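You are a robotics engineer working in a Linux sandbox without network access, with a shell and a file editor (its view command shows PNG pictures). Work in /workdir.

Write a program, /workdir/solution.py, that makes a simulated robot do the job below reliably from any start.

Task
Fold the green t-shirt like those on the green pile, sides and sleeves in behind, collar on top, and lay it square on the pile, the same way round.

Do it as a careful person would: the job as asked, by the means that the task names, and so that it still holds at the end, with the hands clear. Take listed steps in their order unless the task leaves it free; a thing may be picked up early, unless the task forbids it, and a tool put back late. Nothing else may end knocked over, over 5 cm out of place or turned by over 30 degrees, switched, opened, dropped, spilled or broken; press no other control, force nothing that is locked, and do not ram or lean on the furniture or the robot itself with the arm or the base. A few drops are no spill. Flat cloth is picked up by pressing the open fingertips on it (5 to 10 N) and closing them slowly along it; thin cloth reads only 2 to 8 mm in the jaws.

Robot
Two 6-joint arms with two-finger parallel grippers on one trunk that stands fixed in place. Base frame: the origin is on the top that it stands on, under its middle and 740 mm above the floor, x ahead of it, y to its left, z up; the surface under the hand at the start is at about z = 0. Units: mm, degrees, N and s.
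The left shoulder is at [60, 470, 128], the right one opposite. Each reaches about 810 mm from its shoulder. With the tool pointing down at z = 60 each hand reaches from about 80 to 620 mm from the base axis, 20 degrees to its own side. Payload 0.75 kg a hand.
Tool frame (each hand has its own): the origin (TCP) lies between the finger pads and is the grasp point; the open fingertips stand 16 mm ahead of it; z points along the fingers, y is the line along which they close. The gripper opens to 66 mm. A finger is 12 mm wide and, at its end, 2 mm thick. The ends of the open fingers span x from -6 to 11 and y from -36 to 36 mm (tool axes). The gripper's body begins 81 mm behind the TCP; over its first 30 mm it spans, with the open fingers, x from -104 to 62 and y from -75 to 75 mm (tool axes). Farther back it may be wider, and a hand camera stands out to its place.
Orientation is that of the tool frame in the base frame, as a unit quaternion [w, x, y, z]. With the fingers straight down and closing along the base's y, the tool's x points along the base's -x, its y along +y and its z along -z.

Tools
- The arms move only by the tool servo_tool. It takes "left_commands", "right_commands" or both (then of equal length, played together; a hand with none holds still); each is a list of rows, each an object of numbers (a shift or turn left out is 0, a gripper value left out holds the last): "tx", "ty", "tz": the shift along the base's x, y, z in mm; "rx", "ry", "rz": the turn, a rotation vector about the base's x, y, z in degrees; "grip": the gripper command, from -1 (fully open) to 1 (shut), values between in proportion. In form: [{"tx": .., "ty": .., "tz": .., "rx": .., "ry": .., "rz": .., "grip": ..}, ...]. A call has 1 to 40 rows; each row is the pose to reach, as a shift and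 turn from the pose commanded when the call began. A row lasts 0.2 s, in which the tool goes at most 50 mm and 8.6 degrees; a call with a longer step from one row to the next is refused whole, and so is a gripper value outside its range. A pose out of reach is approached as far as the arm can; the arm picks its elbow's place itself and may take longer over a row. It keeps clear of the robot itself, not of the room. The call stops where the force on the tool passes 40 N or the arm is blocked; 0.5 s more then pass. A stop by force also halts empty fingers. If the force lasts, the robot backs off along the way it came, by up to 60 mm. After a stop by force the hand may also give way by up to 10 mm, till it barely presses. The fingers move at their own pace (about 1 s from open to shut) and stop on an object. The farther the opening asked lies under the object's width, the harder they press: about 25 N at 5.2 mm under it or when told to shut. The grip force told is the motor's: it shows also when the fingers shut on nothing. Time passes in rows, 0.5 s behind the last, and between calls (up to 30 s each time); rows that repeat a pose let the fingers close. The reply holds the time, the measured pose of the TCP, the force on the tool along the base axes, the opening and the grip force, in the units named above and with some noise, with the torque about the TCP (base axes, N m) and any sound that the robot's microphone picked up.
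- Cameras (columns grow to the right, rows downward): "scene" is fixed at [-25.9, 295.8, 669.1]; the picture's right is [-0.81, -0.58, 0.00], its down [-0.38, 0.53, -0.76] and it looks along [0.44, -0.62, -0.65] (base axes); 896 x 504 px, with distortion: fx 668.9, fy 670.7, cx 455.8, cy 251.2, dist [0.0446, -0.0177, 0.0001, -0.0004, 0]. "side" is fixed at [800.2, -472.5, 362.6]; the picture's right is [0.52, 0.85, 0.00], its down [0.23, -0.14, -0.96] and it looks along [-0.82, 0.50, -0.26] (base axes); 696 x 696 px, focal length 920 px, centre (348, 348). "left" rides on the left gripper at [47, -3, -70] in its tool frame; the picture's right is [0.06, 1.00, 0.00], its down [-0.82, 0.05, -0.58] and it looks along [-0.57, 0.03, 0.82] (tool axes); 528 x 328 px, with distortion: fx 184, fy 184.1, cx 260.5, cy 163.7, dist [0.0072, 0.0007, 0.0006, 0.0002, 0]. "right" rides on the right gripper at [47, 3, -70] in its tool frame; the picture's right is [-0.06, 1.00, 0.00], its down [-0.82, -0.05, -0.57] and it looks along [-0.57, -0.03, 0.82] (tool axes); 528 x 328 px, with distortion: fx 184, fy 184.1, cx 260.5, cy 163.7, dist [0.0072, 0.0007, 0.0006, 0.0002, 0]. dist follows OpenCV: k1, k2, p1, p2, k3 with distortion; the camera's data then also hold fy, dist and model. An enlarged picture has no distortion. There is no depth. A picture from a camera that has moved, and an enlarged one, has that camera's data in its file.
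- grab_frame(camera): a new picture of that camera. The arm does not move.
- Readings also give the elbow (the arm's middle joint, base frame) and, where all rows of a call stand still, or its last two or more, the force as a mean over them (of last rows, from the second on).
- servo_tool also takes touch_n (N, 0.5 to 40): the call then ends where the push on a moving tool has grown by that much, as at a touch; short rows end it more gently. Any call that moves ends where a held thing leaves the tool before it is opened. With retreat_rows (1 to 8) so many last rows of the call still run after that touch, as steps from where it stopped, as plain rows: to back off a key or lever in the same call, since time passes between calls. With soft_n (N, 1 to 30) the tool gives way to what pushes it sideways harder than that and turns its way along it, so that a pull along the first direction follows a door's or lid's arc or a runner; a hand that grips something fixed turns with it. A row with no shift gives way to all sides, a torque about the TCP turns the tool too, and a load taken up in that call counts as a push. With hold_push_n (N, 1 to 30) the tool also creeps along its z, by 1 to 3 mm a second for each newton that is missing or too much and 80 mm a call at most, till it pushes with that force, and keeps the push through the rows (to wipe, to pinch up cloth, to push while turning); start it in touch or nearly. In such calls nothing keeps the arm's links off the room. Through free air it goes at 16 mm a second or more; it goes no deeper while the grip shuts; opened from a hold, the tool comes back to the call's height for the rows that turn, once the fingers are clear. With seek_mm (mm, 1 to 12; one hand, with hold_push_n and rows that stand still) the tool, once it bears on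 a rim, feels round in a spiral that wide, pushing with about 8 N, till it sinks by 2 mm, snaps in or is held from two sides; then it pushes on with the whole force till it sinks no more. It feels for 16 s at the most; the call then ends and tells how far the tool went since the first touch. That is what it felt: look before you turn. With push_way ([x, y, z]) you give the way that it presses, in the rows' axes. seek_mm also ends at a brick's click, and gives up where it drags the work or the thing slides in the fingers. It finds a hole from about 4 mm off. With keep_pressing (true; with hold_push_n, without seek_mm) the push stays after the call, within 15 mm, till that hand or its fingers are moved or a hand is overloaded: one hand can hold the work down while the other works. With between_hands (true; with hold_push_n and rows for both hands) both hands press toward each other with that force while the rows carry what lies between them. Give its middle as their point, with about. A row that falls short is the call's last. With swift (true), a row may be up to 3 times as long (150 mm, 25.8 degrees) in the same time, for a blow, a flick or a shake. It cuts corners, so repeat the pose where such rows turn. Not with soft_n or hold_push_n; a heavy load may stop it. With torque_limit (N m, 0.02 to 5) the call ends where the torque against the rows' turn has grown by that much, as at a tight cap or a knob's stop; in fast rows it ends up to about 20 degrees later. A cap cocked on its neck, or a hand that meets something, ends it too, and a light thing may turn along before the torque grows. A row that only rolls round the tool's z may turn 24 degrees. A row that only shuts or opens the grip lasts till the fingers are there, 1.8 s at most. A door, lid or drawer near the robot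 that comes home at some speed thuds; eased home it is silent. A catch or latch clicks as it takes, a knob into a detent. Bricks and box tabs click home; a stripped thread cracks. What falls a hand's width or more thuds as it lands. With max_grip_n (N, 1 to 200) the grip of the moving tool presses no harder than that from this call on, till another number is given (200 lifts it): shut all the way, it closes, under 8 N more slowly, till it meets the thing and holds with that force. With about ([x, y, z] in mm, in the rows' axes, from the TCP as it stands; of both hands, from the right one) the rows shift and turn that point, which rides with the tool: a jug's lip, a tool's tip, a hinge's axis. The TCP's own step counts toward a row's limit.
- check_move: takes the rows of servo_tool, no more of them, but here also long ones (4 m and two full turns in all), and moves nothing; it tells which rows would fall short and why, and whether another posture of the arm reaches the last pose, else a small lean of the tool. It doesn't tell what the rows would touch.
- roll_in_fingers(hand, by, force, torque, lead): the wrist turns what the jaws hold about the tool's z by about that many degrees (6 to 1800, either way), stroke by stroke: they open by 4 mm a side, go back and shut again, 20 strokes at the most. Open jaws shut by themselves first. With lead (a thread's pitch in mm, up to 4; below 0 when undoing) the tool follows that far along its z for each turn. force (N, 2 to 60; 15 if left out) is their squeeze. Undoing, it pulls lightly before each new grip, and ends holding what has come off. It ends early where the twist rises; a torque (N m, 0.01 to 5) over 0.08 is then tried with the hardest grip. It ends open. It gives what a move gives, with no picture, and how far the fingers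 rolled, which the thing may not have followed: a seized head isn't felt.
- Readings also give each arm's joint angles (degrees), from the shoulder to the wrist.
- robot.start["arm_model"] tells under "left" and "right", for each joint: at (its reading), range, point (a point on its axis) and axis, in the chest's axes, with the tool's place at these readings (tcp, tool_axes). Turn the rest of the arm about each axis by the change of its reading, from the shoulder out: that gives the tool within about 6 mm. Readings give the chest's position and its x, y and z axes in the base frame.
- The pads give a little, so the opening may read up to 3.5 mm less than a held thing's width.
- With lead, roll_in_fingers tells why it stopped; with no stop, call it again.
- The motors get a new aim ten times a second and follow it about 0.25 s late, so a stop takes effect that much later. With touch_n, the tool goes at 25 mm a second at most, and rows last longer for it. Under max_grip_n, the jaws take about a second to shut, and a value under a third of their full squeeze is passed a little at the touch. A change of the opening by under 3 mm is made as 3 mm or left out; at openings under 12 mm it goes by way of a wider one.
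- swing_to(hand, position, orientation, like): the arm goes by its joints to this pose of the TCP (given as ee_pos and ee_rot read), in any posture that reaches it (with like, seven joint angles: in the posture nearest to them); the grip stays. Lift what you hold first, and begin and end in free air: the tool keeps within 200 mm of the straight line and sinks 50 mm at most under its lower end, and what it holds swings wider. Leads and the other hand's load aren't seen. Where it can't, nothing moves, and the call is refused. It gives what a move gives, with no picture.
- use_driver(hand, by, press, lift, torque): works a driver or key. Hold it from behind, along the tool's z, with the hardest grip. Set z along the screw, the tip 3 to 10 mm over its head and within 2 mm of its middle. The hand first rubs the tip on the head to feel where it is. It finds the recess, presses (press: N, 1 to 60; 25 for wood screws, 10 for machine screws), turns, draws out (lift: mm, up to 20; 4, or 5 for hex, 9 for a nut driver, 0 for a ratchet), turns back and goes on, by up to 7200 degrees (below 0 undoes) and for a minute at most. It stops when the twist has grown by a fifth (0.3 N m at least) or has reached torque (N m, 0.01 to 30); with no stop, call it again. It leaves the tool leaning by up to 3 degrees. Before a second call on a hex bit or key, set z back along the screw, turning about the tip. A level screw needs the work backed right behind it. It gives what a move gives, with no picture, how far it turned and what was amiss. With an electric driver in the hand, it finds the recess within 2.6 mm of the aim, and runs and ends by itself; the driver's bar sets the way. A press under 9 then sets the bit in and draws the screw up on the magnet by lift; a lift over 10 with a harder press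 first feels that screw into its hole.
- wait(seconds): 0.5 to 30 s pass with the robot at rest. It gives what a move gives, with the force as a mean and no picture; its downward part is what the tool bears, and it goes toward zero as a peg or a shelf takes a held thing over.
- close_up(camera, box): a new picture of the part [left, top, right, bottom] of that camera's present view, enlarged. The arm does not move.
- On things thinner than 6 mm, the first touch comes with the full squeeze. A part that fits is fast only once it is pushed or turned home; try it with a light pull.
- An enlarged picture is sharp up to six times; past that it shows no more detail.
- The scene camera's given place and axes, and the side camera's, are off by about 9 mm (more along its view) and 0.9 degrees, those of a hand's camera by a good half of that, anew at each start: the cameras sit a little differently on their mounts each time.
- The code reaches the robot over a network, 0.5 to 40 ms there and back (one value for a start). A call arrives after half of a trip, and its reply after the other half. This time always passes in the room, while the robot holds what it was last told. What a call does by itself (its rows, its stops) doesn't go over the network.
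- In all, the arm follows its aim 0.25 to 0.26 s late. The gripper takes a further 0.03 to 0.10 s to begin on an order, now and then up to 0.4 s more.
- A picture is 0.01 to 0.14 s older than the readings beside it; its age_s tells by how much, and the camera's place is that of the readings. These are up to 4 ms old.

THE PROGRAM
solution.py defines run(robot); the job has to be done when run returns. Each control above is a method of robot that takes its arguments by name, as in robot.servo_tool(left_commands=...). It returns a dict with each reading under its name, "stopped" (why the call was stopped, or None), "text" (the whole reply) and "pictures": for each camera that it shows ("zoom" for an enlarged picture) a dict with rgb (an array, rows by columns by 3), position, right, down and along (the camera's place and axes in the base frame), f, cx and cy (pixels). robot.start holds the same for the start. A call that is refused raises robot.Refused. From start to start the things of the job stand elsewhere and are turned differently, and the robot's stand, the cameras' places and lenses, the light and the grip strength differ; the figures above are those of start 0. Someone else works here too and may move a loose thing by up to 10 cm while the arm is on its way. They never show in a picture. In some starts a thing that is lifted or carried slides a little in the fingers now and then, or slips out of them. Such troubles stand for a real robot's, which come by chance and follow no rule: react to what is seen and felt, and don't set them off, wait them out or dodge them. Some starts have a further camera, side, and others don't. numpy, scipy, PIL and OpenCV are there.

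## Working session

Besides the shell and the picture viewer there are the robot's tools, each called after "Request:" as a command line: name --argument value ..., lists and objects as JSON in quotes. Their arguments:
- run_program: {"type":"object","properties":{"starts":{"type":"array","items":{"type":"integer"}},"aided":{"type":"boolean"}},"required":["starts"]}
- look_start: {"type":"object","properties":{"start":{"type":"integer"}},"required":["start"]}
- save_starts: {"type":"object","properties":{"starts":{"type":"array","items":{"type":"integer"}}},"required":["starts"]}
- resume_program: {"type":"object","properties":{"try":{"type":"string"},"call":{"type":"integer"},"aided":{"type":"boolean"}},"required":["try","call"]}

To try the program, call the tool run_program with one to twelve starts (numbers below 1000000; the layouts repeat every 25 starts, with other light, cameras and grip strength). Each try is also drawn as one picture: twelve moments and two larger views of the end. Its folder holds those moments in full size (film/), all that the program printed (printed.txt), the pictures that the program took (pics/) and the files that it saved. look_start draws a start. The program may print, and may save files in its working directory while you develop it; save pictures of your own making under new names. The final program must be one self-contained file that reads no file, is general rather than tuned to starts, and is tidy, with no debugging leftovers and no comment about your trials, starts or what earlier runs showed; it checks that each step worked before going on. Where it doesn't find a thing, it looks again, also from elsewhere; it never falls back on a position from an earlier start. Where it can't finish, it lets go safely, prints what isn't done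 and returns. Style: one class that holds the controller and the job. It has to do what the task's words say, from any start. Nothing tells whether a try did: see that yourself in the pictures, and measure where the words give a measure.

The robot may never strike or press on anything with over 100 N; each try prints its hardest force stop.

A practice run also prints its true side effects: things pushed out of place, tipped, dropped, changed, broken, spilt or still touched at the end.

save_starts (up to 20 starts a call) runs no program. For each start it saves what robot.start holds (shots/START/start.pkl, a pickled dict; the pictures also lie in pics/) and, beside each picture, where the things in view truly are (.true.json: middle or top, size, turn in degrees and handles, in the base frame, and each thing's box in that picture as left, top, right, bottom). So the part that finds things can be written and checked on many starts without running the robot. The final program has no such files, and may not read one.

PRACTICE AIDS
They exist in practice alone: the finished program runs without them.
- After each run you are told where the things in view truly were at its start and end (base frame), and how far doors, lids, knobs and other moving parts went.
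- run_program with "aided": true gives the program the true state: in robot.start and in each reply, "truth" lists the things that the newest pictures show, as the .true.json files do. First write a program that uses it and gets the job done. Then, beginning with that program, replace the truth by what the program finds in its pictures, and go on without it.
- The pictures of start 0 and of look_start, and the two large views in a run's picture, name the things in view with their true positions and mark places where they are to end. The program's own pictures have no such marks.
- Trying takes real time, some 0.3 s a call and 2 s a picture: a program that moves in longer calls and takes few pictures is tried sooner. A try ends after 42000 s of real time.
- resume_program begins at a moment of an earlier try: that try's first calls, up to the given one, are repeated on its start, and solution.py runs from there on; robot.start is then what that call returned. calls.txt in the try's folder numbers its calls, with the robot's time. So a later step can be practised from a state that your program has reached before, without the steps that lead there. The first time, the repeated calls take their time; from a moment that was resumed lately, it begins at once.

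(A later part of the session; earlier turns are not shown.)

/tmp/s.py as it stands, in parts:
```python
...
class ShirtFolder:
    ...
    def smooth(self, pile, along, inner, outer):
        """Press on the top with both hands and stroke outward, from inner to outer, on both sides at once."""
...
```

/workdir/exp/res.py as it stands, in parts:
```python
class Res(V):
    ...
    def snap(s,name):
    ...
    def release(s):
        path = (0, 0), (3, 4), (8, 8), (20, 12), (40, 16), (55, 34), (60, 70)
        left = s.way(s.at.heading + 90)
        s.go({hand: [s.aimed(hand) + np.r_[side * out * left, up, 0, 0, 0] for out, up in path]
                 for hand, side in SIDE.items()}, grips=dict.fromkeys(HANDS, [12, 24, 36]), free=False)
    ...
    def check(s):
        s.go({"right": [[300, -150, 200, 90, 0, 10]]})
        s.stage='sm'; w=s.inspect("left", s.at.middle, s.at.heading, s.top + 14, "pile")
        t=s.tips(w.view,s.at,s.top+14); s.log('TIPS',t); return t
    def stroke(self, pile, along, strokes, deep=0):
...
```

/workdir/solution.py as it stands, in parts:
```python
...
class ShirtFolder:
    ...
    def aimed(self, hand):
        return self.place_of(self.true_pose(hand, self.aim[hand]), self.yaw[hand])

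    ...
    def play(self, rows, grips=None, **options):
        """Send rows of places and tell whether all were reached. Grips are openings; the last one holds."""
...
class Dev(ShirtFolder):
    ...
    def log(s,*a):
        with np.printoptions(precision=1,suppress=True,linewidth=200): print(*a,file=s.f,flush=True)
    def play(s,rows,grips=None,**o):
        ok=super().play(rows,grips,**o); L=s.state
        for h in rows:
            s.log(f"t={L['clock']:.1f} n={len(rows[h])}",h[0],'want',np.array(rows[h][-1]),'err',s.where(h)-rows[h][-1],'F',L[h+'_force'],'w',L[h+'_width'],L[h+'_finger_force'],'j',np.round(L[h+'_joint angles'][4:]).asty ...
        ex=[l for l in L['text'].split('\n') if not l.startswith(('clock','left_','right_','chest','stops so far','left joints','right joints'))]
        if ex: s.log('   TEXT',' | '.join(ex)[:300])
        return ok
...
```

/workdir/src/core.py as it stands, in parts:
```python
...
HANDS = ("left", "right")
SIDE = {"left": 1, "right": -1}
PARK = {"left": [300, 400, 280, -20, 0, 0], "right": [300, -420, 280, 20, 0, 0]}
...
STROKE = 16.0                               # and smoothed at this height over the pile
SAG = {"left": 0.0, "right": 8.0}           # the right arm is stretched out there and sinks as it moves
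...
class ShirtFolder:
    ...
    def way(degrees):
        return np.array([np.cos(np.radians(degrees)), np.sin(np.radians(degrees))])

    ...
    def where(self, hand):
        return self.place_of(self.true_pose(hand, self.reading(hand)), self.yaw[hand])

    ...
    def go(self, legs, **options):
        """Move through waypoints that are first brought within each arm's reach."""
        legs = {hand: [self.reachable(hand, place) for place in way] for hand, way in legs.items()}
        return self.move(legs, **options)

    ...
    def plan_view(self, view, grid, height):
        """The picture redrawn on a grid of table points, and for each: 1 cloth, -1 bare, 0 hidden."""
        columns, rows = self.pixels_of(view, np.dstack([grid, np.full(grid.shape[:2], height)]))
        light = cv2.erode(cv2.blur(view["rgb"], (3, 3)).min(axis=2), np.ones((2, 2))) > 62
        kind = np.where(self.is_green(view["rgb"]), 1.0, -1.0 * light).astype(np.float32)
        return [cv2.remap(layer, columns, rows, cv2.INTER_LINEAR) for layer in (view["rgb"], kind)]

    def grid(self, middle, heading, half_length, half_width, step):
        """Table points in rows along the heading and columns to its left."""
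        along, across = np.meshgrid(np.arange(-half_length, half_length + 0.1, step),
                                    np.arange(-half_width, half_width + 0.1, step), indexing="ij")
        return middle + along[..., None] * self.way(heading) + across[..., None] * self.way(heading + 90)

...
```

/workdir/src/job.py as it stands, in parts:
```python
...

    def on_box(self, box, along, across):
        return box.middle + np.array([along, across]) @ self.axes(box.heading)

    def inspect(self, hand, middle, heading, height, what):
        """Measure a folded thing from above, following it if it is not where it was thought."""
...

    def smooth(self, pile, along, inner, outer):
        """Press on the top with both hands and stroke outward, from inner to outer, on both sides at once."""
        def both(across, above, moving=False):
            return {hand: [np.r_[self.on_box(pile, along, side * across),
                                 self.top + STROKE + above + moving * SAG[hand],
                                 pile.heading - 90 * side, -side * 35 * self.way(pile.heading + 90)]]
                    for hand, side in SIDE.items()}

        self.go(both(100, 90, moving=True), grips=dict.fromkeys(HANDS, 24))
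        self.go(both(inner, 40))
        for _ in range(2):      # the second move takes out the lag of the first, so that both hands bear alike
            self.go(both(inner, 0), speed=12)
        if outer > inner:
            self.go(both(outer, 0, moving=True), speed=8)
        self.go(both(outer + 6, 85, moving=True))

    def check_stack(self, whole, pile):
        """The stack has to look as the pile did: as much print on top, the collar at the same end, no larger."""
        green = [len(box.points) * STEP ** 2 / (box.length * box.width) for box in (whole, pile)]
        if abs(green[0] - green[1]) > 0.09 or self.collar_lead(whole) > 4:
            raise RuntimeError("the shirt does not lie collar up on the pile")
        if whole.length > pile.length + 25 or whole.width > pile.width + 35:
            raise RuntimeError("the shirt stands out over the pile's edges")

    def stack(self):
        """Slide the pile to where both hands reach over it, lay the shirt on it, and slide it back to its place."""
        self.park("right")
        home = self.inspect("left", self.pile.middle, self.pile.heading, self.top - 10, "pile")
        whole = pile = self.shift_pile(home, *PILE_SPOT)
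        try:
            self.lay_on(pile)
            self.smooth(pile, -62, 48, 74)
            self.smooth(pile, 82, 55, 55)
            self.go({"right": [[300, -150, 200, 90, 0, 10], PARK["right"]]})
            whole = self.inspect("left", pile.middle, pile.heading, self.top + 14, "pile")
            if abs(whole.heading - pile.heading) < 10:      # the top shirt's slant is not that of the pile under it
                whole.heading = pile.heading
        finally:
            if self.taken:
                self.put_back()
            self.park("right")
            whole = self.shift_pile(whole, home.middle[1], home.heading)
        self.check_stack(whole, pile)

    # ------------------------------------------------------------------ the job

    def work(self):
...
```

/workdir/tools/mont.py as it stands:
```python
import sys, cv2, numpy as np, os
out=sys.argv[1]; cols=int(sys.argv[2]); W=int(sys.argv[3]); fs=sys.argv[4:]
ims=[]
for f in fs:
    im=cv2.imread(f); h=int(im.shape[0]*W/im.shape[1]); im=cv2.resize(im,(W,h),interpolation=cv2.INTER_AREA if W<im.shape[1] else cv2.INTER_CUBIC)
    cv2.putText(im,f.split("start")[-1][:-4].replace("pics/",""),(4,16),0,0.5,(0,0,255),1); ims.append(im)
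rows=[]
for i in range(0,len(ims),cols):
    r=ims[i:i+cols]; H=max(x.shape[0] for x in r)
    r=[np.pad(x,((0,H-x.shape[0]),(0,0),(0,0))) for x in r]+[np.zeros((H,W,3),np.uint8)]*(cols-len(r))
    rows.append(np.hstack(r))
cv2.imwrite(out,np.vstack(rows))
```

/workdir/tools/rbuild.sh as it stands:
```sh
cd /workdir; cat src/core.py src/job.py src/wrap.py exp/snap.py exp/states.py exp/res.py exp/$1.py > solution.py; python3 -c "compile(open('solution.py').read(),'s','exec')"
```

```bash
cd /workdir; d=runs/030_start215; cut -c1-220 $d/log.txt | tail -n 44 | grep -v TRUTH; python3 tools/mont.py view/m.jpg 4 400 $(ls $d/v*.jpg | grep -v sm_side)
```

```text
t=213.3 n=7 r want [ 300. -150.  200.   90.    0.   10.] err [ 5.5  5.2 20.1  0.9  0.9  1.5] F [3.5, 3.8, 2.1] w 23.8 0.1 j [  7  81 -43] 
t=216.6 n=13 l want [227.7 136.5 292.    8.5  -9.9  -1.5] err [ 6.1  0.5  6.1 -0.4  0.3  2.7] F [-2.1, 4.3, -3.7] w 66.1 0.0 j [  7 116  68] 
BOX sm [267.5 150.1] 1.5 L 218.7 W 188.9 fill 0.75 collar -1.9 top 43.0
  REL sm -89,109 -109,-61 84,-98 101,88 mid [2. 7.] neck [-98.  17.] 62.0 top 75.0 low [-2.  1.]
TIPS [-18  62]
t=220.7 n=12 r want [224.6  34.9 153.   98.5  -5.2  34.6] err [ 0.2 -6.8  5.3 -1.   0.9  0.2] F [0.0, -0.2, 0.9] w 23.8 0.1 j [ 25  47 -46] 
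t=220.7 n=12 l want [195.1 232.7 145.  -81.5  -0.8 -24.2] err [-2.9 -0.3  3.6 -0.3 -1.7  0.5] F [2.1, -2.2, 0.8] w 23.8 0.1 j [ 19  62 -44] 
t=221.9 n=3 r want [214.6 102.2  95.   98.5  -5.2  34.6] err [-3.4 -3.2 -6.   0.1 -0.  -0.7] F [-1.9, -5.4, -0.9] w 23.8 0.0 j [ 24  42 -44] 
t=221.9 n=3 l want [200.1 199.1  95.  -81.5   5.2 -34.6] err [ 2.3  2.   1.5  0.4  0.6 -0.6] F [0.2, 0.4, 2.4] w 23.8 0.1 j [ 33  33 -57] 
t=223.3 n=4 r want [214.6 102.2  55.   98.5  -5.2  34.6] err [-2.   6.1  6.7  0.3 -0.3  0.9] F [0.0, 1.7, 2.1] w 23.8 0.1 j [ 28  38 -48] 
t=223.3 n=4 l want [200.1 199.1  55.  -81.5   5.2 -34.6] err [ 1.6 -0.4  0.7  0.2  0.6 -0.4] F [1.0, 1.4, 4.2] w 23.8 0.2 j [ 46  25 -72] 
t=224.2 n=1 r want [214.6 102.2  55.   98.5  -5.2  34.6] err [-0.9  3.5  0.5  0.2 -0.1  0.9] F [1.4, 4.2, 4.0] w 23.8 0.0 j [ 29  37 -49] 
t=224.2 n=1 l want [200.1 199.1  55.  -81.5   5.2 -34.6] err [ 0.6  0.5 -0.2  0.2  0.3  0.1] F [1.2, -0.9, 3.1] w 23.8 0.3 j [ 45  25 -70] 
t=225.7 n=5 r want [219.3  70.5  63.   98.5  -5.2  34.6] err [-2.2 -0.3 -7.9 -0.1 -0.2 -1. ] F [1.4, 6.2, 2.6] w 23.8 0.1 j [ 30  36 -52] 
t=225.7 n=5 l want [201.3 191.2  55.  -81.5   5.2 -34.6] err [-0.3  2.1 -0.9  0.  -0.1 -0.1] F [-1.6, 5.4, 7.4] w 23.8 0.0 j [ 46  25 -71] 
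t=226.9 n=3 r want [220.2  64.6 148.   98.5  -5.2  34.6] err [  2.1  -3.2 -12.3  -0.   -0.4  -1.8] F [-0.3, 0.0, -2.5] w 23.8 0.0 j [ 24  49 -44] 
t=226.9 n=3 l want [200.4 197.1 140.  -81.5   4.3 -32.8] err [-6.7 -0.3 -9.7 -1.  -1.7  1.1] F [-0.3, -0.6, -3.2] w 23.8 0.0 j [ 24  45 -46] 
  SNAP fix | corners -95,111,45 -103,-75,55 79,-94,47 96,91,47 | own -101,-13,54 -103,53,45 -34,-38,54 2,62,56 | mid -3,8,53 | neck -106,9,48 | top 74.0 | hands -73,65,130 -64,-73,136
t=228.9 n=6 r want [ 300. -150.  200.   90.   -0.   10.] err [ 2.4  3.3 12.1 -0.2  0.2  1.5] F [2.6, 3.5, 1.0] w 23.8 0.1 j [  8  80 -43] 
t=232.1 n=13 l want [227.7 136.5 292.    8.5  -9.9  -1.5] err [ 7.1 -1.7  3.  -0.1  0.6  2.1] F [-1.8, 4.3, -4.3] w 65.2 0.2 j [  7 115  68] 
BOX sm [267.1 147.9] 3.0 L 218.6 W 186.9 fill 0.757 collar -3.3 top 43.0
  REL sm -89,107 -99,-78 83,-99 102,86 mid [2. 4.] neck [-101.    6.] 48.0 top 74.0 low [-2.  1.]
TIPS [-44  55]
t=236.5 n=13 r want [224.6  34.9 153.   98.5  -5.2  34.6] err [ 2.3 -6.8  2.1 -0.6  0.5 -0.4] F [-1.6, -4.5, -0.8] w 23.8 0.0 j [ 25  48 -47] 
t=236.5 n=13 l want [195.1 232.7 145.  -81.5  -0.8 -24.2] err [-2.9 -1.6  3.3 -0.3 -1.5  0.7] F [1.4, -3.0, 1.2] w 23.5 0.0 j [ 19  62 -43] 
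t=237.4 n=2 r want [217.5  82.4  95.   98.5  -5.2  34.6] err [-0.6 -0.1 -2.   0.3 -0.1 -0.1] F [-1.8, -5.0, -0.8] w 23.8 0.0 j [ 26  41 -48] 
t=237.4 n=2 l want [200.5 196.2  95.  -81.5   5.2 -34.6] err [ 1.5  2.4  2.7  0.2  0.5 -0.7] F [-0.2, 0.4, 2.2] w 23.5 0.0 j [ 33  34 -57] 
t=238.8 n=4 r want [217.5  82.4  55.   98.5  -5.2  34.6] err [0.3 5.  6.9 0.4 0.3 1.1] F [-0.5, 0.4, 2.2] w 23.8 0.1 j [ 30  36 -52] 
t=238.8 n=4 l want [200.5 196.2  55.  -81.5   5.2 -34.6] err [ 1.7 -0.4  1.   0.   0.3 -0.5] F [0.4, 0.9, 4.1] w 23.5 0.0 j [ 46  25 -72] 
t=239.5 n=1 r want [217.5  82.4  55.   98.5  -5.2  34.6] err [ 0.1  1.8  2.2 -0.   0.4  0.5] F [-0.4, 1.0, 2.9] w 23.8 0.3 j [ 30  35 -52] 
t=239.5 n=1 l want [200.5 196.2  55.  -81.5   5.2 -34.6] err [ 1.   0.4 -0.2  0.2  0.3 -0. ] F [1.0, 0.7, 5.3] w 23.8 0.3 j [ 45  25 -70] 
t=240.6 n=2 r want [219.3  70.5  63.   98.5  -5.2  34.6] err [-3.3  1.3 -7.8 -0.3 -0.8 -0.6] F [1.4, 6.7, 2.8] w 23.8 0.1 j [ 31  36 -53] 
t=240.6 n=2 l want [200.4 197.1  55.  -81.5   5.2 -34.6] err [ 0.8 -0.8 -0.3  0.2  0.3  0.1] F [2.1, 0.6, 4.0] w 23.8 0.2 j [ 45  25 -70] 
t=241.7 n=3 r want [220.2  64.6 148.   98.5  -5.2  34.6] err [ -0.4  -5.7 -14.   -0.2  -0.2  -1.9] F [0.3, 0.4, -2.1] w 23.8 0.1 j [ 24  48 -44] 
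t=241.7 n=3 l want [199.5 203.1 140.  -81.5   3.3 -31.1] err [-9.5  3.8 -9.4 -0.7 -1.8  1. ] F [-0.6, -0.4, -2.0] w 23.5 0.0 j [ 22  48 -45] 
  SNAP fix | corners -95,111,45 -106,-77,55 79,-94,47 95,90,50 | own -101,-14,55 -104,52,45 -34,-38,55 -0,61,56 | mid -4,7,53 | neck -108,7,48 | top 73.0 | hands -75,75,131 -67,-76,134
t=243.7 n=6 r want [ 300. -150.  200.   90.    0.   10.] err [ 2.   5.6  8.5  0.2 -0.6  0.7] F [-0.3, -0.2, -2.4] w 23.8 0.0 j [  8  81 -43] 
t=246.9 n=13 l want [227.7 136.5 292.    8.5  -9.9  -1.5] err [ 7.6 -3.8  1.2 -0.2  0.8  2. ] F [-2.4, 4.2, -3.9] w 66.1 0.1 j [  7 115  68] 
BOX sm [266.4 147. ] 2.5 L 221.0 W 188.0 fill 0.754 collar -5.2 top 43.0
  REL sm -89,107 -102,-80 83,-99 101,85 mid [0. 3.] neck [-104.    4.] 48.0 top 73.0 low [-2.  1.]
TIPS [-45  54]
```

View /workdir/view/m.jpg

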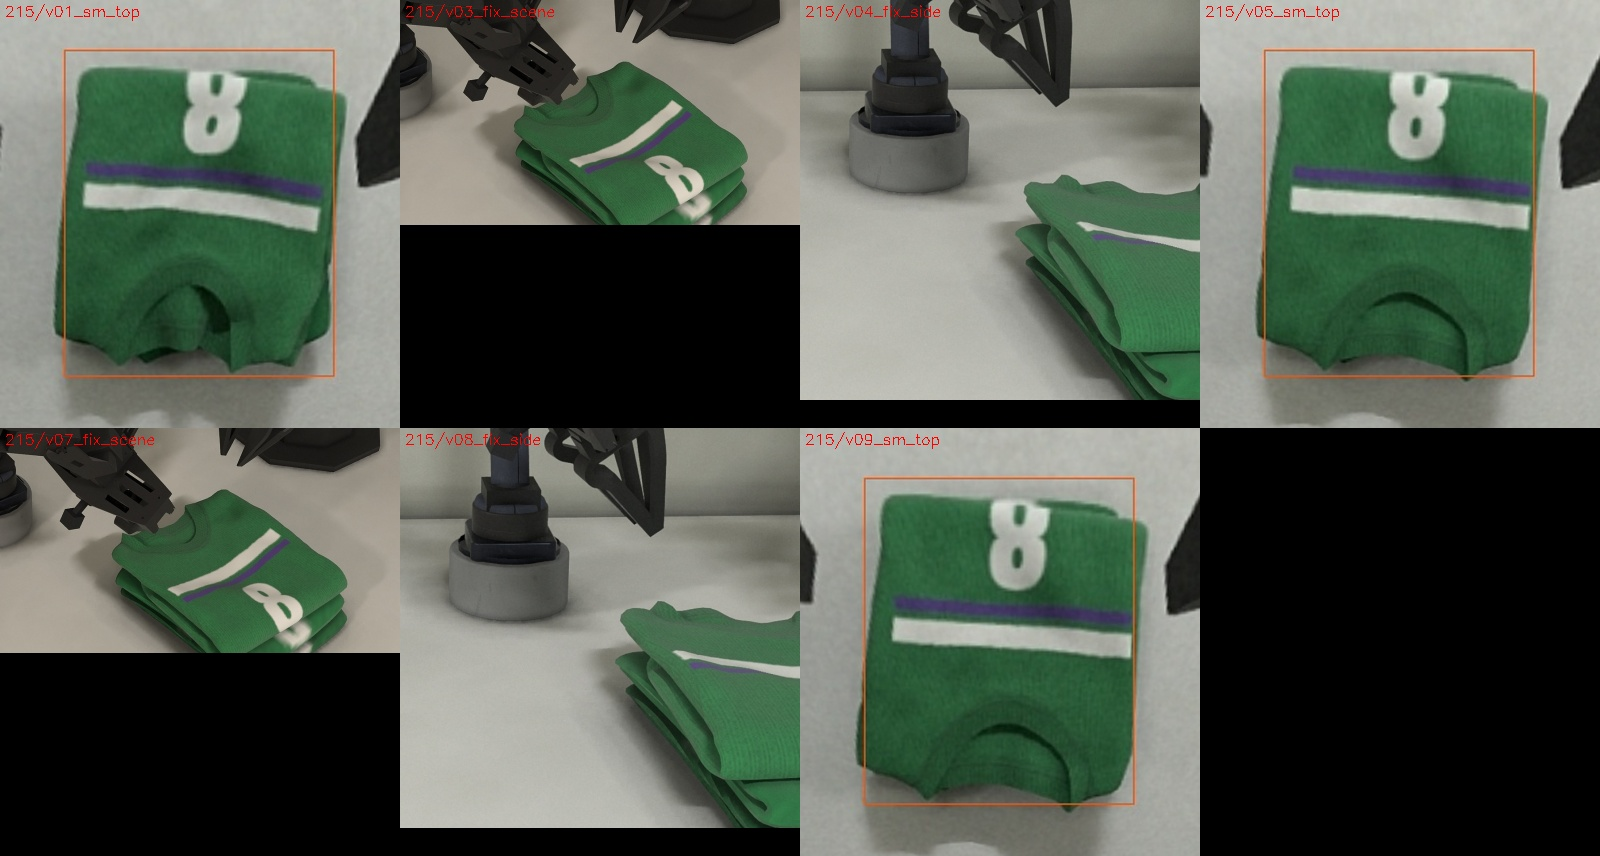

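```bash
cd /workdir && grep -h "REL end" runs/02[0-2]_*/log.txt | awk '{for(i=1;i<=NF;i++) if($i=="top") printf "%s ", $(i+1)}'; echo; cat > exp/e24.py <<'E'
def run(robot):
    s=Res(robot,203); pile=s.at
    s.snap('laid'); s.release(); s.snap('on')
    s.snap=lambda n:None
    s.smooth(pile,-62,48,74); s.smooth(pile,82,55,55)
    del s.snap
    t=s.check(); s.snap('sm')
    s.stroke(pile,-66,{'right':(-t[0]+14,52+14),'left':(t[1]+4,52+4)},4); s.snap('fix')
    t=s.check()
E
bash tools/rbuild.sh e24
```

```text
78.0 75.0 73.0 74.0 74.0 70.0 73.0 75.0 81.0 78.0 74.0 79.0 77.0 77.0 77.0 77.0 72.0 73.0 80.0 75.0 75.0 74.0 74.0 76.0 76.0 75.0 77.0 77.0 78.0 77.0 77.0 78.0 
```

Request:
resume_program --try "023_start203" --call 122 --aided true

```text
start 203: the program ran to its end; ended at 226 s after 48 calls; force stops 0; side effects: sports pile was pushed out of place; picture: runs/031_start203/film.png
truly, at the start (base frame, mm): green t-shirt middle [279.0, -100.0, 2.0], its own corners (two of the hem, then the upper outer ends) [[510.0, 67.0, 2.0], [511.0, -266.0, 2.0], [164.0, -352.0, 3.0], [164.0, 153.0, 3.0]], the middle of its top edge [76.0, -100.0, 2.0], 100% lying open; folded green t-shirt middle [350.0, 247.0, 31.0], turned 94.0 degrees; folded green t-shirt middle [348.0, 253.0, 10.0], turned 92.0 degrees
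truly, at the end (base frame, mm): green t-shirt middle [354.0, 151.0, 54.0], its own corners (two of the hem, then the upper outer ends) [[255.0, 107.0, 50.0], [258.0, 162.0, 49.0], [336.0, 95.0, 56.0], [347.0, 196.0, 54.0]], the middle of its top edge [255.0, 153.0, 50.0], 25% lying open; folded green t-shirt middle [358.0, 142.0, 31.0], turned 98.0 degrees; folded green t-shirt middle [356.0, 144.0, 10.0], turned 95.0 degrees
```

```bash
cd /workdir; d=runs/031_start203; cut -c1-220 $d/log.txt | grep -E "SNAP|REL|TIPS|BOX|no "; python3 tools/mont.py view/m.jpg 4 400 $(ls $d/v*.jpg | grep -v sm_side)
```

```text
  SNAP laid | corners -86,81,88 -97,-70,83 81,-92,48 91,87,47 | own -97,-24,80 -88,22,68 -27,-48,55 -2,46,54 | mid 1,2,60 | neck -57,-4,87 | top 102.0 | hands -53,62,72 -61,-55,60
  SNAP on | corners -102,81,57 -103,-79,60 82,-92,46 90,87,44 | own -102,-25,59 -92,18,48 -25,-49,59 -3,45,54 | mid 0,2,57 | neck -72,0,68 | top 92.0 | hands -56,129,134 -57,-124,123
BOX sm [352.8 152.6] 5.0 L 212.4 W 181.4 fill 0.723 collar 1.5 top 41.0
  REL sm -96,99 -108,-76 85,-88 92,90 mid [-1.  8.] neck [-87.  25.] 54.0 top 78.0 low [-2.  2.]
TIPS [-22  41]
  SNAP sm | corners -99,96,49 -110,-79,45 82,-91,47 90,87,45 | own -107,-25,50 -97,28,49 -29,-48,58 -5,50,54 | mid -3,5,54 | neck -90,22,54 | top 78.0 | hands -42,-0,299 -94,-285,222
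  SNAP fix | corners -99,103,63 -113,-77,41 82,-91,49 89,87,45 | own -109,-23,50 -99,31,49 -31,-47,56 -6,52,54 | mid -5,6,54 | neck -103,22,50 | top 76.0 | hands -76,73,119 -63,-76,136
BOX sm [348.4 154.4] 5.5 L 220.3 W 184.6 fill 0.698 collar -4.2 top 41.0
  REL sm -96,106 -110,-73 85,-88 91,90 mid [-3.  9.] neck [-100.   25.] 50.0 top 76.0 low [-2.  2.]
TIPS [-27  69]
```

View /workdir/view/m.jpg

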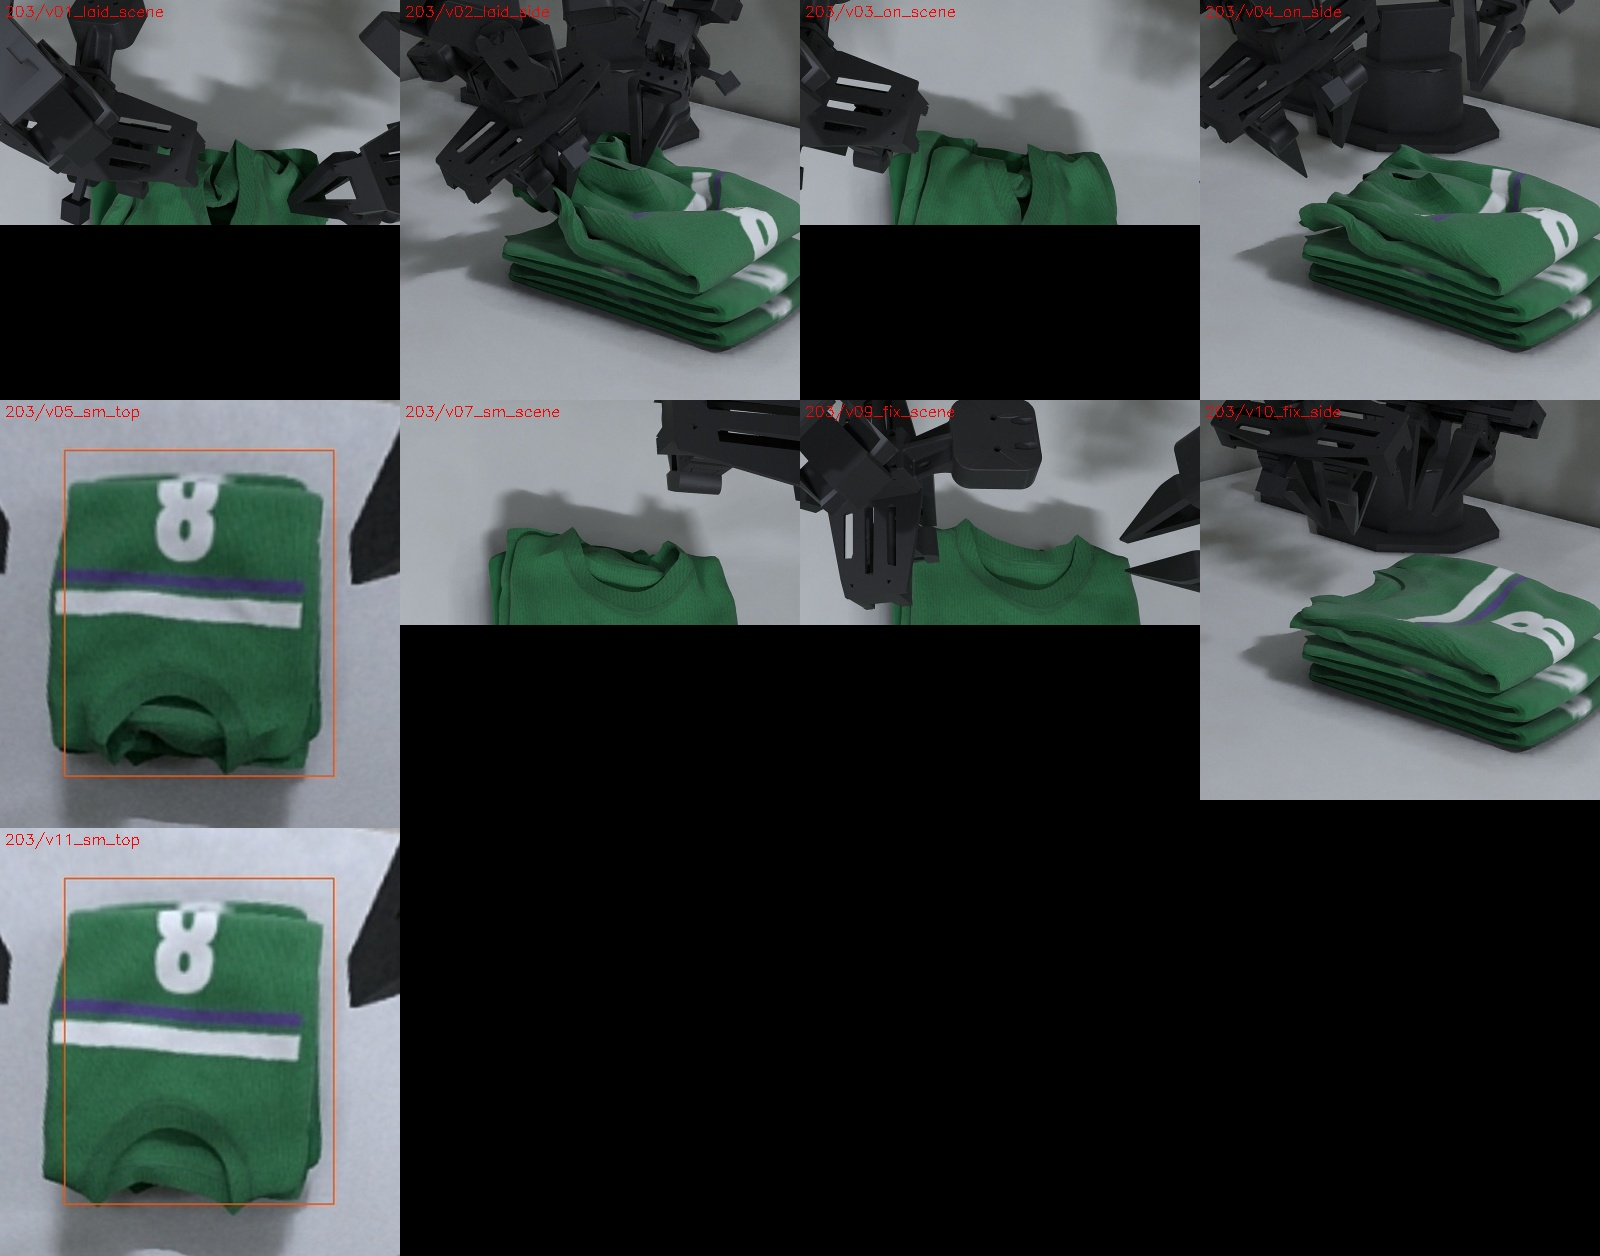

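```bash
cd /workdir && grep -h "REL end" runs/02[0-2]_*/log.txt | cut -c1-90 | head -12; cp src/job.py src/job_023.py; cp src/core.py src/core_023.py; python3 - <<'E'
p='src/job.py'; s=open(p).read()
a=s.index('    def smooth(self, pile, along, inner, outer):'); b=s.index('    def check_stack(')
s=s[:a]+'''    def smooth(self, pile, along, height, starts, ends):
        """Press on the top with both hands and stroke across it. Starts and ends are outward from its middle."""
        def both(outward, above, moving=False):
            return {hand: [np.r_[self.on_box(pile, along, side * out), self.top + height + above + moving * SAG[hand],
                                 pile.heading - 90 * side, -side * 35 * self.way(pile.heading + 90)]]
                    for (hand, side), out in zip(SIDE.items(), np.broadcast_to(outward, 2))}

        self.go(both(100, 90, moving=True), grips=dict.fromkeys(HANDS, 24))
        self.go(both(starts, 40))
        for _ in range(2):      # the second move takes out the lag of the first, so that both hands bear alike
            self.go(both(starts, 0), speed=12)
        if np.any(ends != starts):
            self.go(both(ends, 0, moving=True), speed=8)
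        self.go(both(ends + 6, 85, moving=True))

    def centre_collar(self, pile):
        """Stroke the collar's tips over those of the pile; gives the stack's box and how far a tip is left off."""
        due = self.collar_tips(pile.view, pile, self.top - 5).mean() + 2
        for tries_left in range(3, -1, -1):
            self.go({"right": [[300, -150, 200, 90, 0, 10]]})
            whole = self.inspect("left", pile.middle, pile.heading, self.top + 14, "pile")
            tips = self.collar_tips(whole.view, pile, whole.height)
            amiss = abs(tips - due).max()
            if amiss < 13 or not tries_left:
                return whole, amiss
            self.smooth(pile, -66, STROKE - 4, tips + 9, due + 11)

'''+s[b:]
s=s.replace('''    def on_box(self, box, along, across):''','''    def collar_tips(self, view, pile, height):
        """How far out from the pile's middle the left and the right tip of the collar on top of it lie."""
        cloth = self.plan_view(view, self.grid(self.on_box(pile, 20 - pile.length / 2, 0), pile.heading, 60, 80, 1.0),
                               height)[1] > 0
        edge = np.where(cloth.any(axis=0), cloth.argmax(axis=0), len(cloth))
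        edge = cv2.GaussianBlur(edge[None].astype(float), (0, 0), 1.5)[0]
        return np.array([10 + edge[80 + 10 * side::side].argmin() for side in SIDE.values()])

    def on_box(self, box, along, across):''')
s=s.replace('''            self.smooth(pile, -62, 48, 74)
            self.smooth(pile, 82, 55, 55)
            self.go({"right": [[300, -150, 200, 90, 0, 10], PARK["right"]]})
            whole = self.inspect("left", pile.middle, pile.heading, self.top + 14, "pile")
''','''            self.smooth(pile, -62, STROKE, 48, 74)
            self.smooth(pile, 82, STROKE, 55, 55)
            whole, amiss = self.centre_collar(pile)
''')
s=s.replace('''        self.check_stack(whole, pile)
''','''        self.check_stack(whole, pile)
        if amiss > 20:
            raise RuntimeError("the collar does not lie flat in the middle")
''')
open(p,'w').write(s)
E
cat > exp/e25.py <<'E'
class T(Res):
    def collar_tips(s,view,pile,height):
        if view is None: return np.array([45,51])
        t=super().collar_tips(view,pile,height); s.log('TIPS',t); return t
def run(robot):
    s=T(robot,N); pile=s.at; pile.view=None
    s.snap=lambda n:None
    s.release(); s.smooth(pile,-62,STROKE,48,74); s.smooth(pile,82,STROKE,55,55)
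    whole,amiss=s.centre_collar(pile); s.log('AMISS',amiss)
    del s.snap; s.snap('end')
E
bash tools/rbuild.sh e25; echo "N=203" >> solution.py
```

```text
  REL end -89,-99 103,-82 96,95 -97,80 mid [9. 2.] neck [-92. -12.] 53.0 top 78.0 low [0. 
  REL end -90,-115 94,-93 97,95 -84,100 mid [ 5. -2.] neck [-96.  15.] 61.0 top 75.0 low [
  REL end -100,96 -94,-90 95,-87 92,89 mid [1. 1.] neck [-103.    6.] 47.0 top 73.0 low [-
  REL end -97,-89 101,-98 98,76 -93,91 mid [ 7. -5.] neck [-98.  10.] 45.0 top 74.0 low [1
  REL end -98,96 -88,-99 105,-88 96,97 mid [6. 3.] neck [-102.   -0.] 43.0 top 74.0 low [-
  REL end -95,102 -77,-95 113,-80 106,105 mid [13. 13.] neck [-83.  27.] 48.0 top 70.0 low
  REL end -92,104 -78,-94 112,-79 107,105 mid [14. 14.] neck [-84.  28.] 48.0 top 73.0 low
  REL end -106,-88 83,-99 94,88 -92,102 mid [-3. -0.] neck [-108.   12.] 48.0 top 75.0 low
  REL end -92,-105 95,-96 87,91 -109,83 mid [ 2. -7.] neck [-102.  -18.] 47.0 top 81.0 low
  REL end -93,-103 92,-102 96,71 -86,91 mid [  5. -11.] neck [-102.   -2.] 43.0 top 78.0 l
  REL end -93,100 -93,-104 101,-88 99,99 mid [5. 4.] neck [-69.  -1.] 62.0 top 74.0 low [-
  REL end -81,-97 109,-77 91,95 -90,89 mid [12.  0.] neck [-90.  -2.] 43.0 top 79.0 low [-
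```

Request:
resume_program --try "023_start203" --call 122 --aided true

```text
start 203: the program ran to its end; ended at 255 s after 55 calls; force stops 0; side effects: sports pile was pushed out of place; picture: runs/032_start203/film.png
truly, at the start (base frame, mm): green t-shirt middle [279.0, -100.0, 2.0], its own corners (two of the hem, then the upper outer ends) [[510.0, 67.0, 2.0], [511.0, -266.0, 2.0], [164.0, -352.0, 3.0], [164.0, 153.0, 3.0]], the middle of its top edge [76.0, -100.0, 2.0], 100% lying open; folded green t-shirt middle [350.0, 247.0, 31.0], turned 94.0 degrees; folded green t-shirt middle [348.0, 253.0, 10.0], turned 92.0 degrees
truly, at the end (base frame, mm): green t-shirt middle [353.0, 147.0, 54.0], its own corners (two of the hem, then the upper outer ends) [[256.0, 101.0, 51.0], [257.0, 156.0, 48.0], [337.0, 91.0, 55.0], [344.0, 192.0, 55.0]], the middle of its top edge [255.0, 143.0, 53.0], 25% lying open; folded green t-shirt middle [359.0, 141.0, 31.0], turned 98.0 degrees; folded green t-shirt middle [356.0, 144.0, 10.0], turned 95.0 degrees
```

```bash
cd /workdir && echo "N=215" >> solution.py
```

```text
(no output)
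```

Request:
resume_program --try "026_start215" --call 125 --aided true

```text
start 215: the program ran to its end; ended at 233 s after 33 calls; force stops 0; side effects: sports pile was pushed out of place; picture: runs/033_start215/film.png
truly, at the start (base frame, mm): green t-shirt middle [279.0, -100.0, 2.0], its own corners (two of the hem, then the upper outer ends) [[510.0, 67.0, 2.0], [510.0, -266.0, 2.0], [164.0, -352.0, 3.0], [164.0, 152.0, 3.0]], the middle of its top edge [76.0, -100.0, 2.0], 100% lying open; folded green t-shirt middle [287.0, 329.0, 31.0], turned 74.0 degrees; folded green t-shirt middle [292.0, 337.0, 10.0], turned 72.0 degrees
truly, at the end (base frame, mm): green t-shirt middle [271.0, 151.0, 53.0], its own corners (two of the hem, then the upper outer ends) [[176.0, 124.0, 51.0], [166.0, 181.0, 44.0], [249.0, 101.0, 52.0], [268.0, 205.0, 56.0]], the middle of its top edge [169.0, 137.0, 50.0], 26% lying open; folded green t-shirt middle [270.0, 147.0, 31.0], turned 99.0 degrees; folded green t-shirt middle [268.0, 148.0, 10.0], turned 96.0 degrees
```

```bash
cd /workdir; for d in runs/032_start203 runs/033_start215; do cut -c1-220 $d/log.txt | grep -E "SNAP|REL|TIPS|BOX|no |AMISS|TEXT"; done; python3 tools/mont.py view/m.jpg 5 340 $(ls runs/032_start203/v*.jpg runs/033_start215/v*.jpg | grep -v sm_side)
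```

```text
BOX sm [352.4 152.9] 4.0 L 214.0 W 181.6 fill 0.714 collar -1.9 top 41.0
  REL sm -97,99 -109,-74 85,-88 92,90 mid [-2.  8.] neck [-91.  25.] 52.0 top 75.0 low [-2.  2.]
TIPS [60 26]
BOX sm [349.2 151. ] 5.5 L 216.8 W 181.1 fill 0.706 collar -4.5 top 41.0
  REL sm -99,97 -111,-74 83,-88 90,90 mid [-4.  7.] neck [-97.  20.] 53.0 top 75.0 low [-3.  2.]
TIPS [57 32]
BOX sm [349.3 149.8] 5.0 L 219.6 W 181.2 fill 0.699 collar -5.0 top 41.0
  REL sm -104,95 -112,-76 83,-88 89,89 mid [-5.  7.] neck [-100.   18.] 53.0 top 75.0 low [-3.  2.]
TIPS [58 35]
BOX sm [347.9 149. ] 6.0 L 222.1 W 181.2 fill 0.697 collar -6.3 top 41.0
  REL sm -105,96 -112,-76 84,-87 89,90 mid [-5.  7.] neck [-103.   16.] 53.0 top 75.0 low [-3.  3.]
TIPS [57 37]
AMISS 13.0
  SNAP end | corners -106,91,64 -113,-80,39 82,-92,49 88,86,50 | own -109,-30,51 -100,25,48 -30,-51,55 -9,48,55 | mid -7,2,54 | neck -104,12,53 | top 75.0 | hands -43,-3,295 -97,-281,219
BOX sm [268.  149.1] 1.0 L 219.2 W 188.4 fill 0.752 collar -2.5 top 43.0
  REL sm -89,108 -110,-58 84,-99 101,87 mid [2. 6.] neck [-99.  17.] 64.0 top 75.0 low [-2.  1.]
TIPS [58 22]
BOX sm [267.3 147.6] 3.0 L 219.2 W 186.7 fill 0.75 collar -5.5 top 43.0
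  REL sm -88,108 -108,-72 82,-100 101,86 mid [2. 4.] neck [-101.    6.] 50.0 top 74.0 low [-2.  1.]
TIPS [56 44]
AMISS 6.0
  SNAP end | corners -94,111,46 -112,-69,59 79,-95,48 95,91,49 | own -101,-5,51 -102,53,44 -32,-38,52 2,62,56 | mid -3,8,53 | neck -106,9,50 | top 74.0 | hands -44,-3,296 -16,-292,213
```

View /workdir/view/m.jpg

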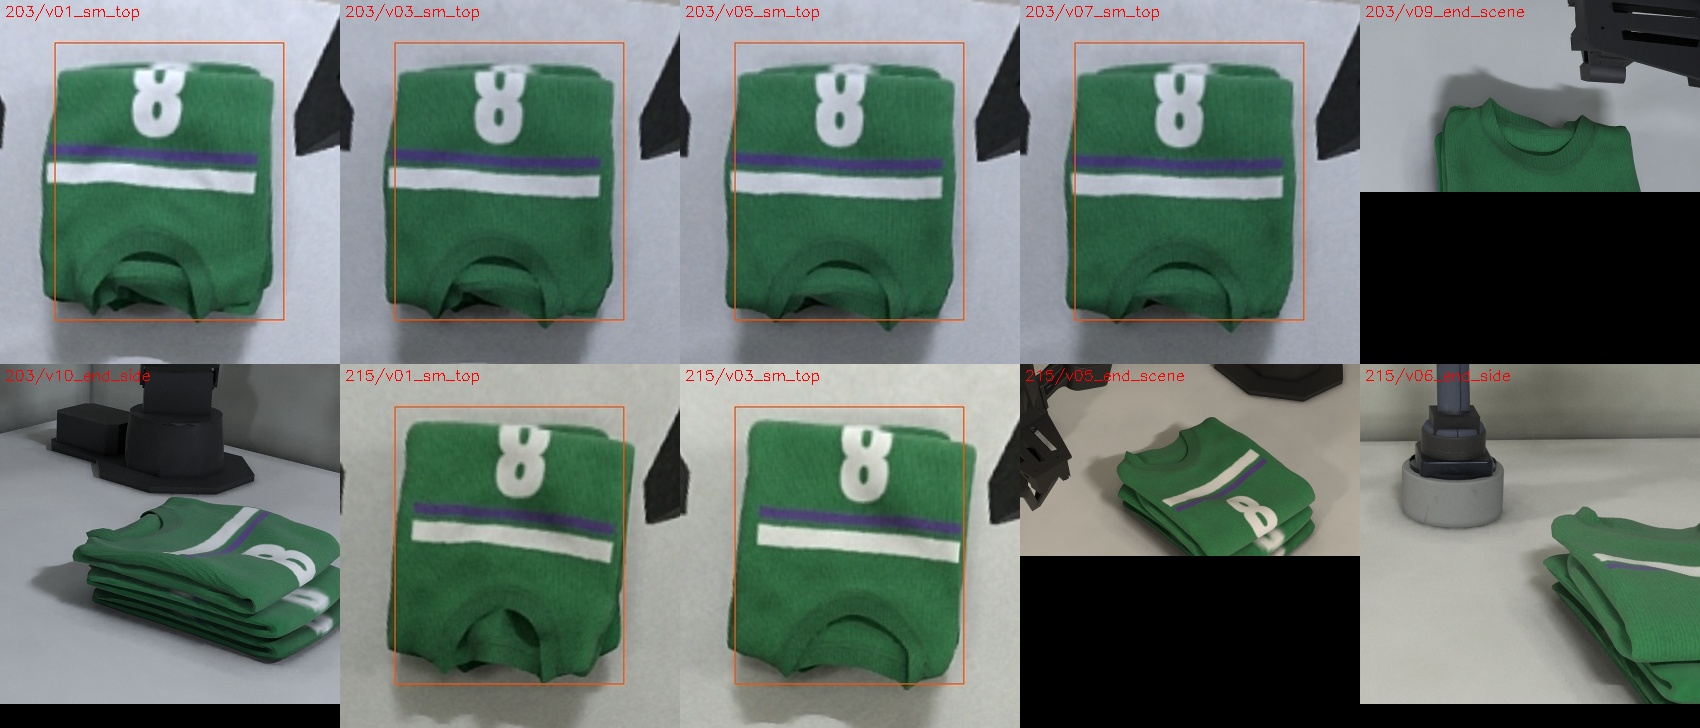

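```bash
cd /workdir && cut -c1-200 runs/032_start203/log.txt | sed -n '3,14p;28,48p' | grep -v TRUTH
```

```text
t=193.5 n=10 l want [284.6 235.9 147.  -82.    4.9 -34.7] err [ 3.7  3.9 -0.   0.5  0.1  2.2] F [0.0, 0.3, -2.0] w 24.0 0.1 j [ 36  54 -69] 
t=193.5 n=10 r want [312.5  37.8 155.   98.   -4.9  34.7] err [ 7.  -2.1  1.1 -0.7  1.7 -3.3] F [-0.2, -1.2, -2.2] w 24.0 0.1 j [ 20  60 -49] 
t=194.5 n=2 l want [291.9 184.4  97.  -82.    4.9 -34.7] err [ 2.3 -1.7 10.7  0.   1.  -0.4] F [1.0, -0.3, 2.7] w 24.0 0.0 j [ 42  40 -71] 
t=194.5 n=2 r want [305.2  89.3  97.   98.   -4.9  34.7] err [-2.7 -1.2  9.2 -0.3  0.2  0.5] F [-3.7, -5.3, -0.4] w 24.0 0.2 j [ 25  52 -50] 
t=196.0 n=5 l want [291.9 184.4  57.  -82.    4.9 -34.7] err [ 0.1 -3.3  1.5 -0.2  0.3 -0.8] F [0.6, 1.0, 6.1] w 24.1 0.5 j [ 53  32 -84] 
t=196.0 n=5 r want [305.2  89.3  57.   98.   -4.9  34.7] err [0.8 3.3 6.9 0.4 0.6 1.1] F [0.4, 1.5, 2.1] w 24.0 0.1 j [ 28  46 -55] 
t=196.7 n=1 l want [291.9 184.4  57.  -82.    4.9 -34.7] err [-0.7 -1.5  0.2 -0.2  0.1 -0.2] F [-0.1, -1.8, 6.3] w 24.1 0.6 j [ 52  32 -84] 
t=196.7 n=1 r want [305.2  89.3  57.   98.   -4.9  34.7] err [-0.9  1.1  1.   0.4  0.1  0.3] F [0.1, 0.0, 1.4] w 23.9 0.0 j [ 28  46 -55] 
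t=198.0 n=4 l want [288.2 210.1  57.  -82.    4.9 -34.7] err [-0.7 -3.5 -0.6 -0.  -0.6 -0.2] F [3.4, -5.0, 4.9] w 24.0 0.0 j [ 53  35 -87] 
t=198.0 n=4 r want [308.8  63.6  65.   98.   -4.9  34.7] err [ -3.4  -0.9 -15.   -0.7  -0.7  -1.2] F [4.1, 6.3, -1.6] w 24.0 0.1 j [ 29  46 -58] 
t=199.1 n=3 l want [287.4 216.1 142.  -82.    4.9 -34.7] err [ -4.6   7.2 -12.9   0.1  -1.2   1.5] F [-0.9, -1.1, -3.1] w 24.0 0.1 j [ 38  50 -70] 
t=199.1 n=3 r want [309.7  57.6 150.   98.   -4.9  34.7] err [ 0.2 -0.4 -7.4  0.7 -0.7 -0.8] F [0.7, -0.4, -1.8] w 24.0 0.0 j [ 24  58 -52] 
  REL sm -97,99 -109,-74 85,-88 92,90 mid [-2.  8.] neck [-91.  25.] 52.0 top 75.0 low [-2.  2.]
TIPS [60 26]
t=214.3 n=13 l want [280.7 235.3 143.  -82.    4.9 -34.7] err [-3.1 -0.   2.4 -0.4 -1.6  0.4] F [2.9, -1.5, 1.5] w 23.5 0.0 j [ 38  54 -71] 
t=214.3 n=13 r want [308.5  37.3 151.   98.   -4.9  34.7] err [-2.5 -4.2 -1.7 -1.1  0.6 -0.3] F [-2.2, -2.7, 0.3] w 24.0 0.0 j [ 25  55 -52] 
t=215.5 n=3 l want [285.  204.6  93.  -82.    4.9 -34.7] err [ 2.1  2.4  3.1  0.4  0.5 -0.5] F [0.4, 0.3, 1.5] w 23.5 0.0 j [ 45  40 -77] 
t=215.5 n=3 r want [299.5 101.6  93.   98.   -4.9  34.7] err [-0.9 -0.7 -2.2  0.7 -0.2 -0. ] F [-3.1, -6.3, -1.2] w 24.0 0.0 j [ 24  52 -50] 
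t=216.8 n=4 l want [285.  204.6  53.  -82.    4.9 -34.7] err [ 1.5 -0.6  3.2  0.4  0.7 -0.7] F [0.8, 2.4, 7.6] w 23.6 0.5 j [ 55  33 -88] 
t=216.8 n=4 r want [299.5 101.6  53.   98.   -4.9  34.7] err [ 2.6  2.4  7.4 -0.4  0.8  0.9] F [0.4, 1.9, 2.0] w 24.0 0.0 j [ 26  46 -52] 
t=217.6 n=1 l want [285.  204.6  53.  -82.    4.9 -34.7] err [ 1.  -0.4  2.1  0.1  0.5 -0.2] F [-2.0, 5.0, 10.5] w 23.6 0.4 j [ 54  33 -88] 
t=217.6 n=1 r want [299.5 101.6  53.   98.   -4.9  34.7] err [0.9 0.8 0.3 0.  0.2 0.2] F [0.7, 1.4, 2.5] w 24.0 0.3 j [ 26  46 -53] 
t=218.9 n=4 l want [286.1 196.7  53.  -82.    4.9 -34.7] err [ 1.4  3.2  1.5  0.2  0.1 -0. ] F [-4.5, 9.9, 16.2] w 23.5 0.0 j [ 53  33 -86] 
t=218.9 n=4 r want [303.1  75.9  61.   98.   -4.9  34.7] err [ -9.4   2.6 -11.6   0.4  -1.3  -0.8] F [3.7, 7.9, 0.9] w 24.0 0.1 j [ 29  45 -57] 
t=220.2 n=3 l want [285.3 202.6 138.  -82.    4.9 -34.7] err [ -8.5  -0.4 -16.8  -0.4  -2.3   1.7] F [-1.2, 0.7, -2.4] w 23.5 0.1 j [ 38  47 -67] 
t=220.2 n=3 r want [303.9  69.9 146.   98.   -4.9  34.7] err [ 2.4 -2.7 -9.4  0.1 -0.6 -1.4] F [0.1, 0.2, -3.3] w 24.0 0.0 j [ 23  58 -49] 
t=221.9 n=6 r want [ 300. -150.  200.   90.    0.   10.] err [ 4.2  5.2 15.4  1.   0.8  1.5] F [2.6, 4.7, 2.1] w 24.0 0.0 j [  4  81 -42] 
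t=225.1 n=13 l want [312.4 138.8 290.    8.   -8.7  -3. ] err [ 5.2 -2.   4.3 -1.1  0.6  2.2] F [-4.4, 5.3, -5.1] w 66.0 0.0 j [ 11 119  59] 
BOX sm [349.2 151. ] 5.5 L 216.8 W 181.1 fill 0.706 collar -4.5 top 41.0
  REL sm -99,97 -111,-74 83,-88 90,90 mid [-4.  7.] neck [-97.  20.] 53.0 top 75.0 low [-3.  2.]
TIPS [57 32]
```

```bash
cd /workdir && cat > exp/e26.py <<'E'
class T(Res):
    force=0
    def collar_tips(s,view,pile,height):
        if view is None: return np.array([45,51])
        t=super().collar_tips(view,pile,height); s.log('TIPS',t); return t
    def smooth(self, pile, along, height, starts, ends):
        if not self.force: return super().smooth(pile,along,height,starts,ends)
        def both(outward, above, moving=False):
            return {hand: [np.r_[self.on_box(pile, along, side * out), self.top + height + above + moving * SAG[hand],
                                 pile.heading - 90 * side, -side * 35 * self.way(pile.heading + 90)]]
                    for (hand, side), out in zip(SIDE.items(), np.broadcast_to(outward, 2))}
        self.go(both(100, 90, moving=True), grips=dict.fromkeys(HANDS, 24))
        self.go(both(starts, 40))
        self.go(both(starts, 8), speed=12)
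        press = dict(hold_push_n=self.force, push_way=[0, 0, -1])
        self.play({hand: [self.aimed(hand)] * 5 for hand in HANDS}, **press)
        legs=both(ends,0)
        for h in HANDS: legs[h][0][2]=self.where(h)[2]
        self.go(legs, speed=8, **press)
        self.go(both(ends + 2, 85, moving=True))
def run(robot):
    s=T(robot,N); pile=s.at; pile.view=None
    s.snap=lambda n:None
    s.release(); s.smooth(pile,-62,STROKE,48,74); s.smooth(pile,82,STROKE,55,55); s.force=F
    whole,amiss=s.centre_collar(pile); s.log('AMISS',amiss)
    del s.snap; s.snap('end')
E
bash tools/rbuild.sh e26; echo "N=203; F=1" >> solution.py
```

```text
(no output)
```

Request:
resume_program --try "023_start203" --call 122 --aided true

```text
start 203: the program ran to its end; ended at 242 s after 44 calls; force stops 0; side effects: sports pile was pushed out of place; picture: runs/034_start203/film.png
truly, at the start (base frame, mm): green t-shirt middle [279.0, -100.0, 2.0], its own corners (two of the hem, then the upper outer ends) [[510.0, 67.0, 2.0], [511.0, -266.0, 2.0], [164.0, -352.0, 3.0], [164.0, 153.0, 3.0]], the middle of its top edge [76.0, -100.0, 2.0], 100% lying open; folded green t-shirt middle [350.0, 247.0, 31.0], turned 94.0 degrees; folded green t-shirt middle [348.0, 253.0, 10.0], turned 92.0 degrees
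truly, at the end (base frame, mm): green t-shirt middle [352.0, 147.0, 54.0], its own corners (two of the hem, then the upper outer ends) [[256.0, 100.0, 51.0], [255.0, 156.0, 49.0], [337.0, 91.0, 57.0], [341.0, 192.0, 55.0]], the middle of its top edge [249.0, 141.0, 48.0], 25% lying open; folded green t-shirt middle [358.0, 142.0, 31.0], turned 98.0 degrees; folded green t-shirt middle [356.0, 144.0, 10.0], turned 95.0 degrees
```

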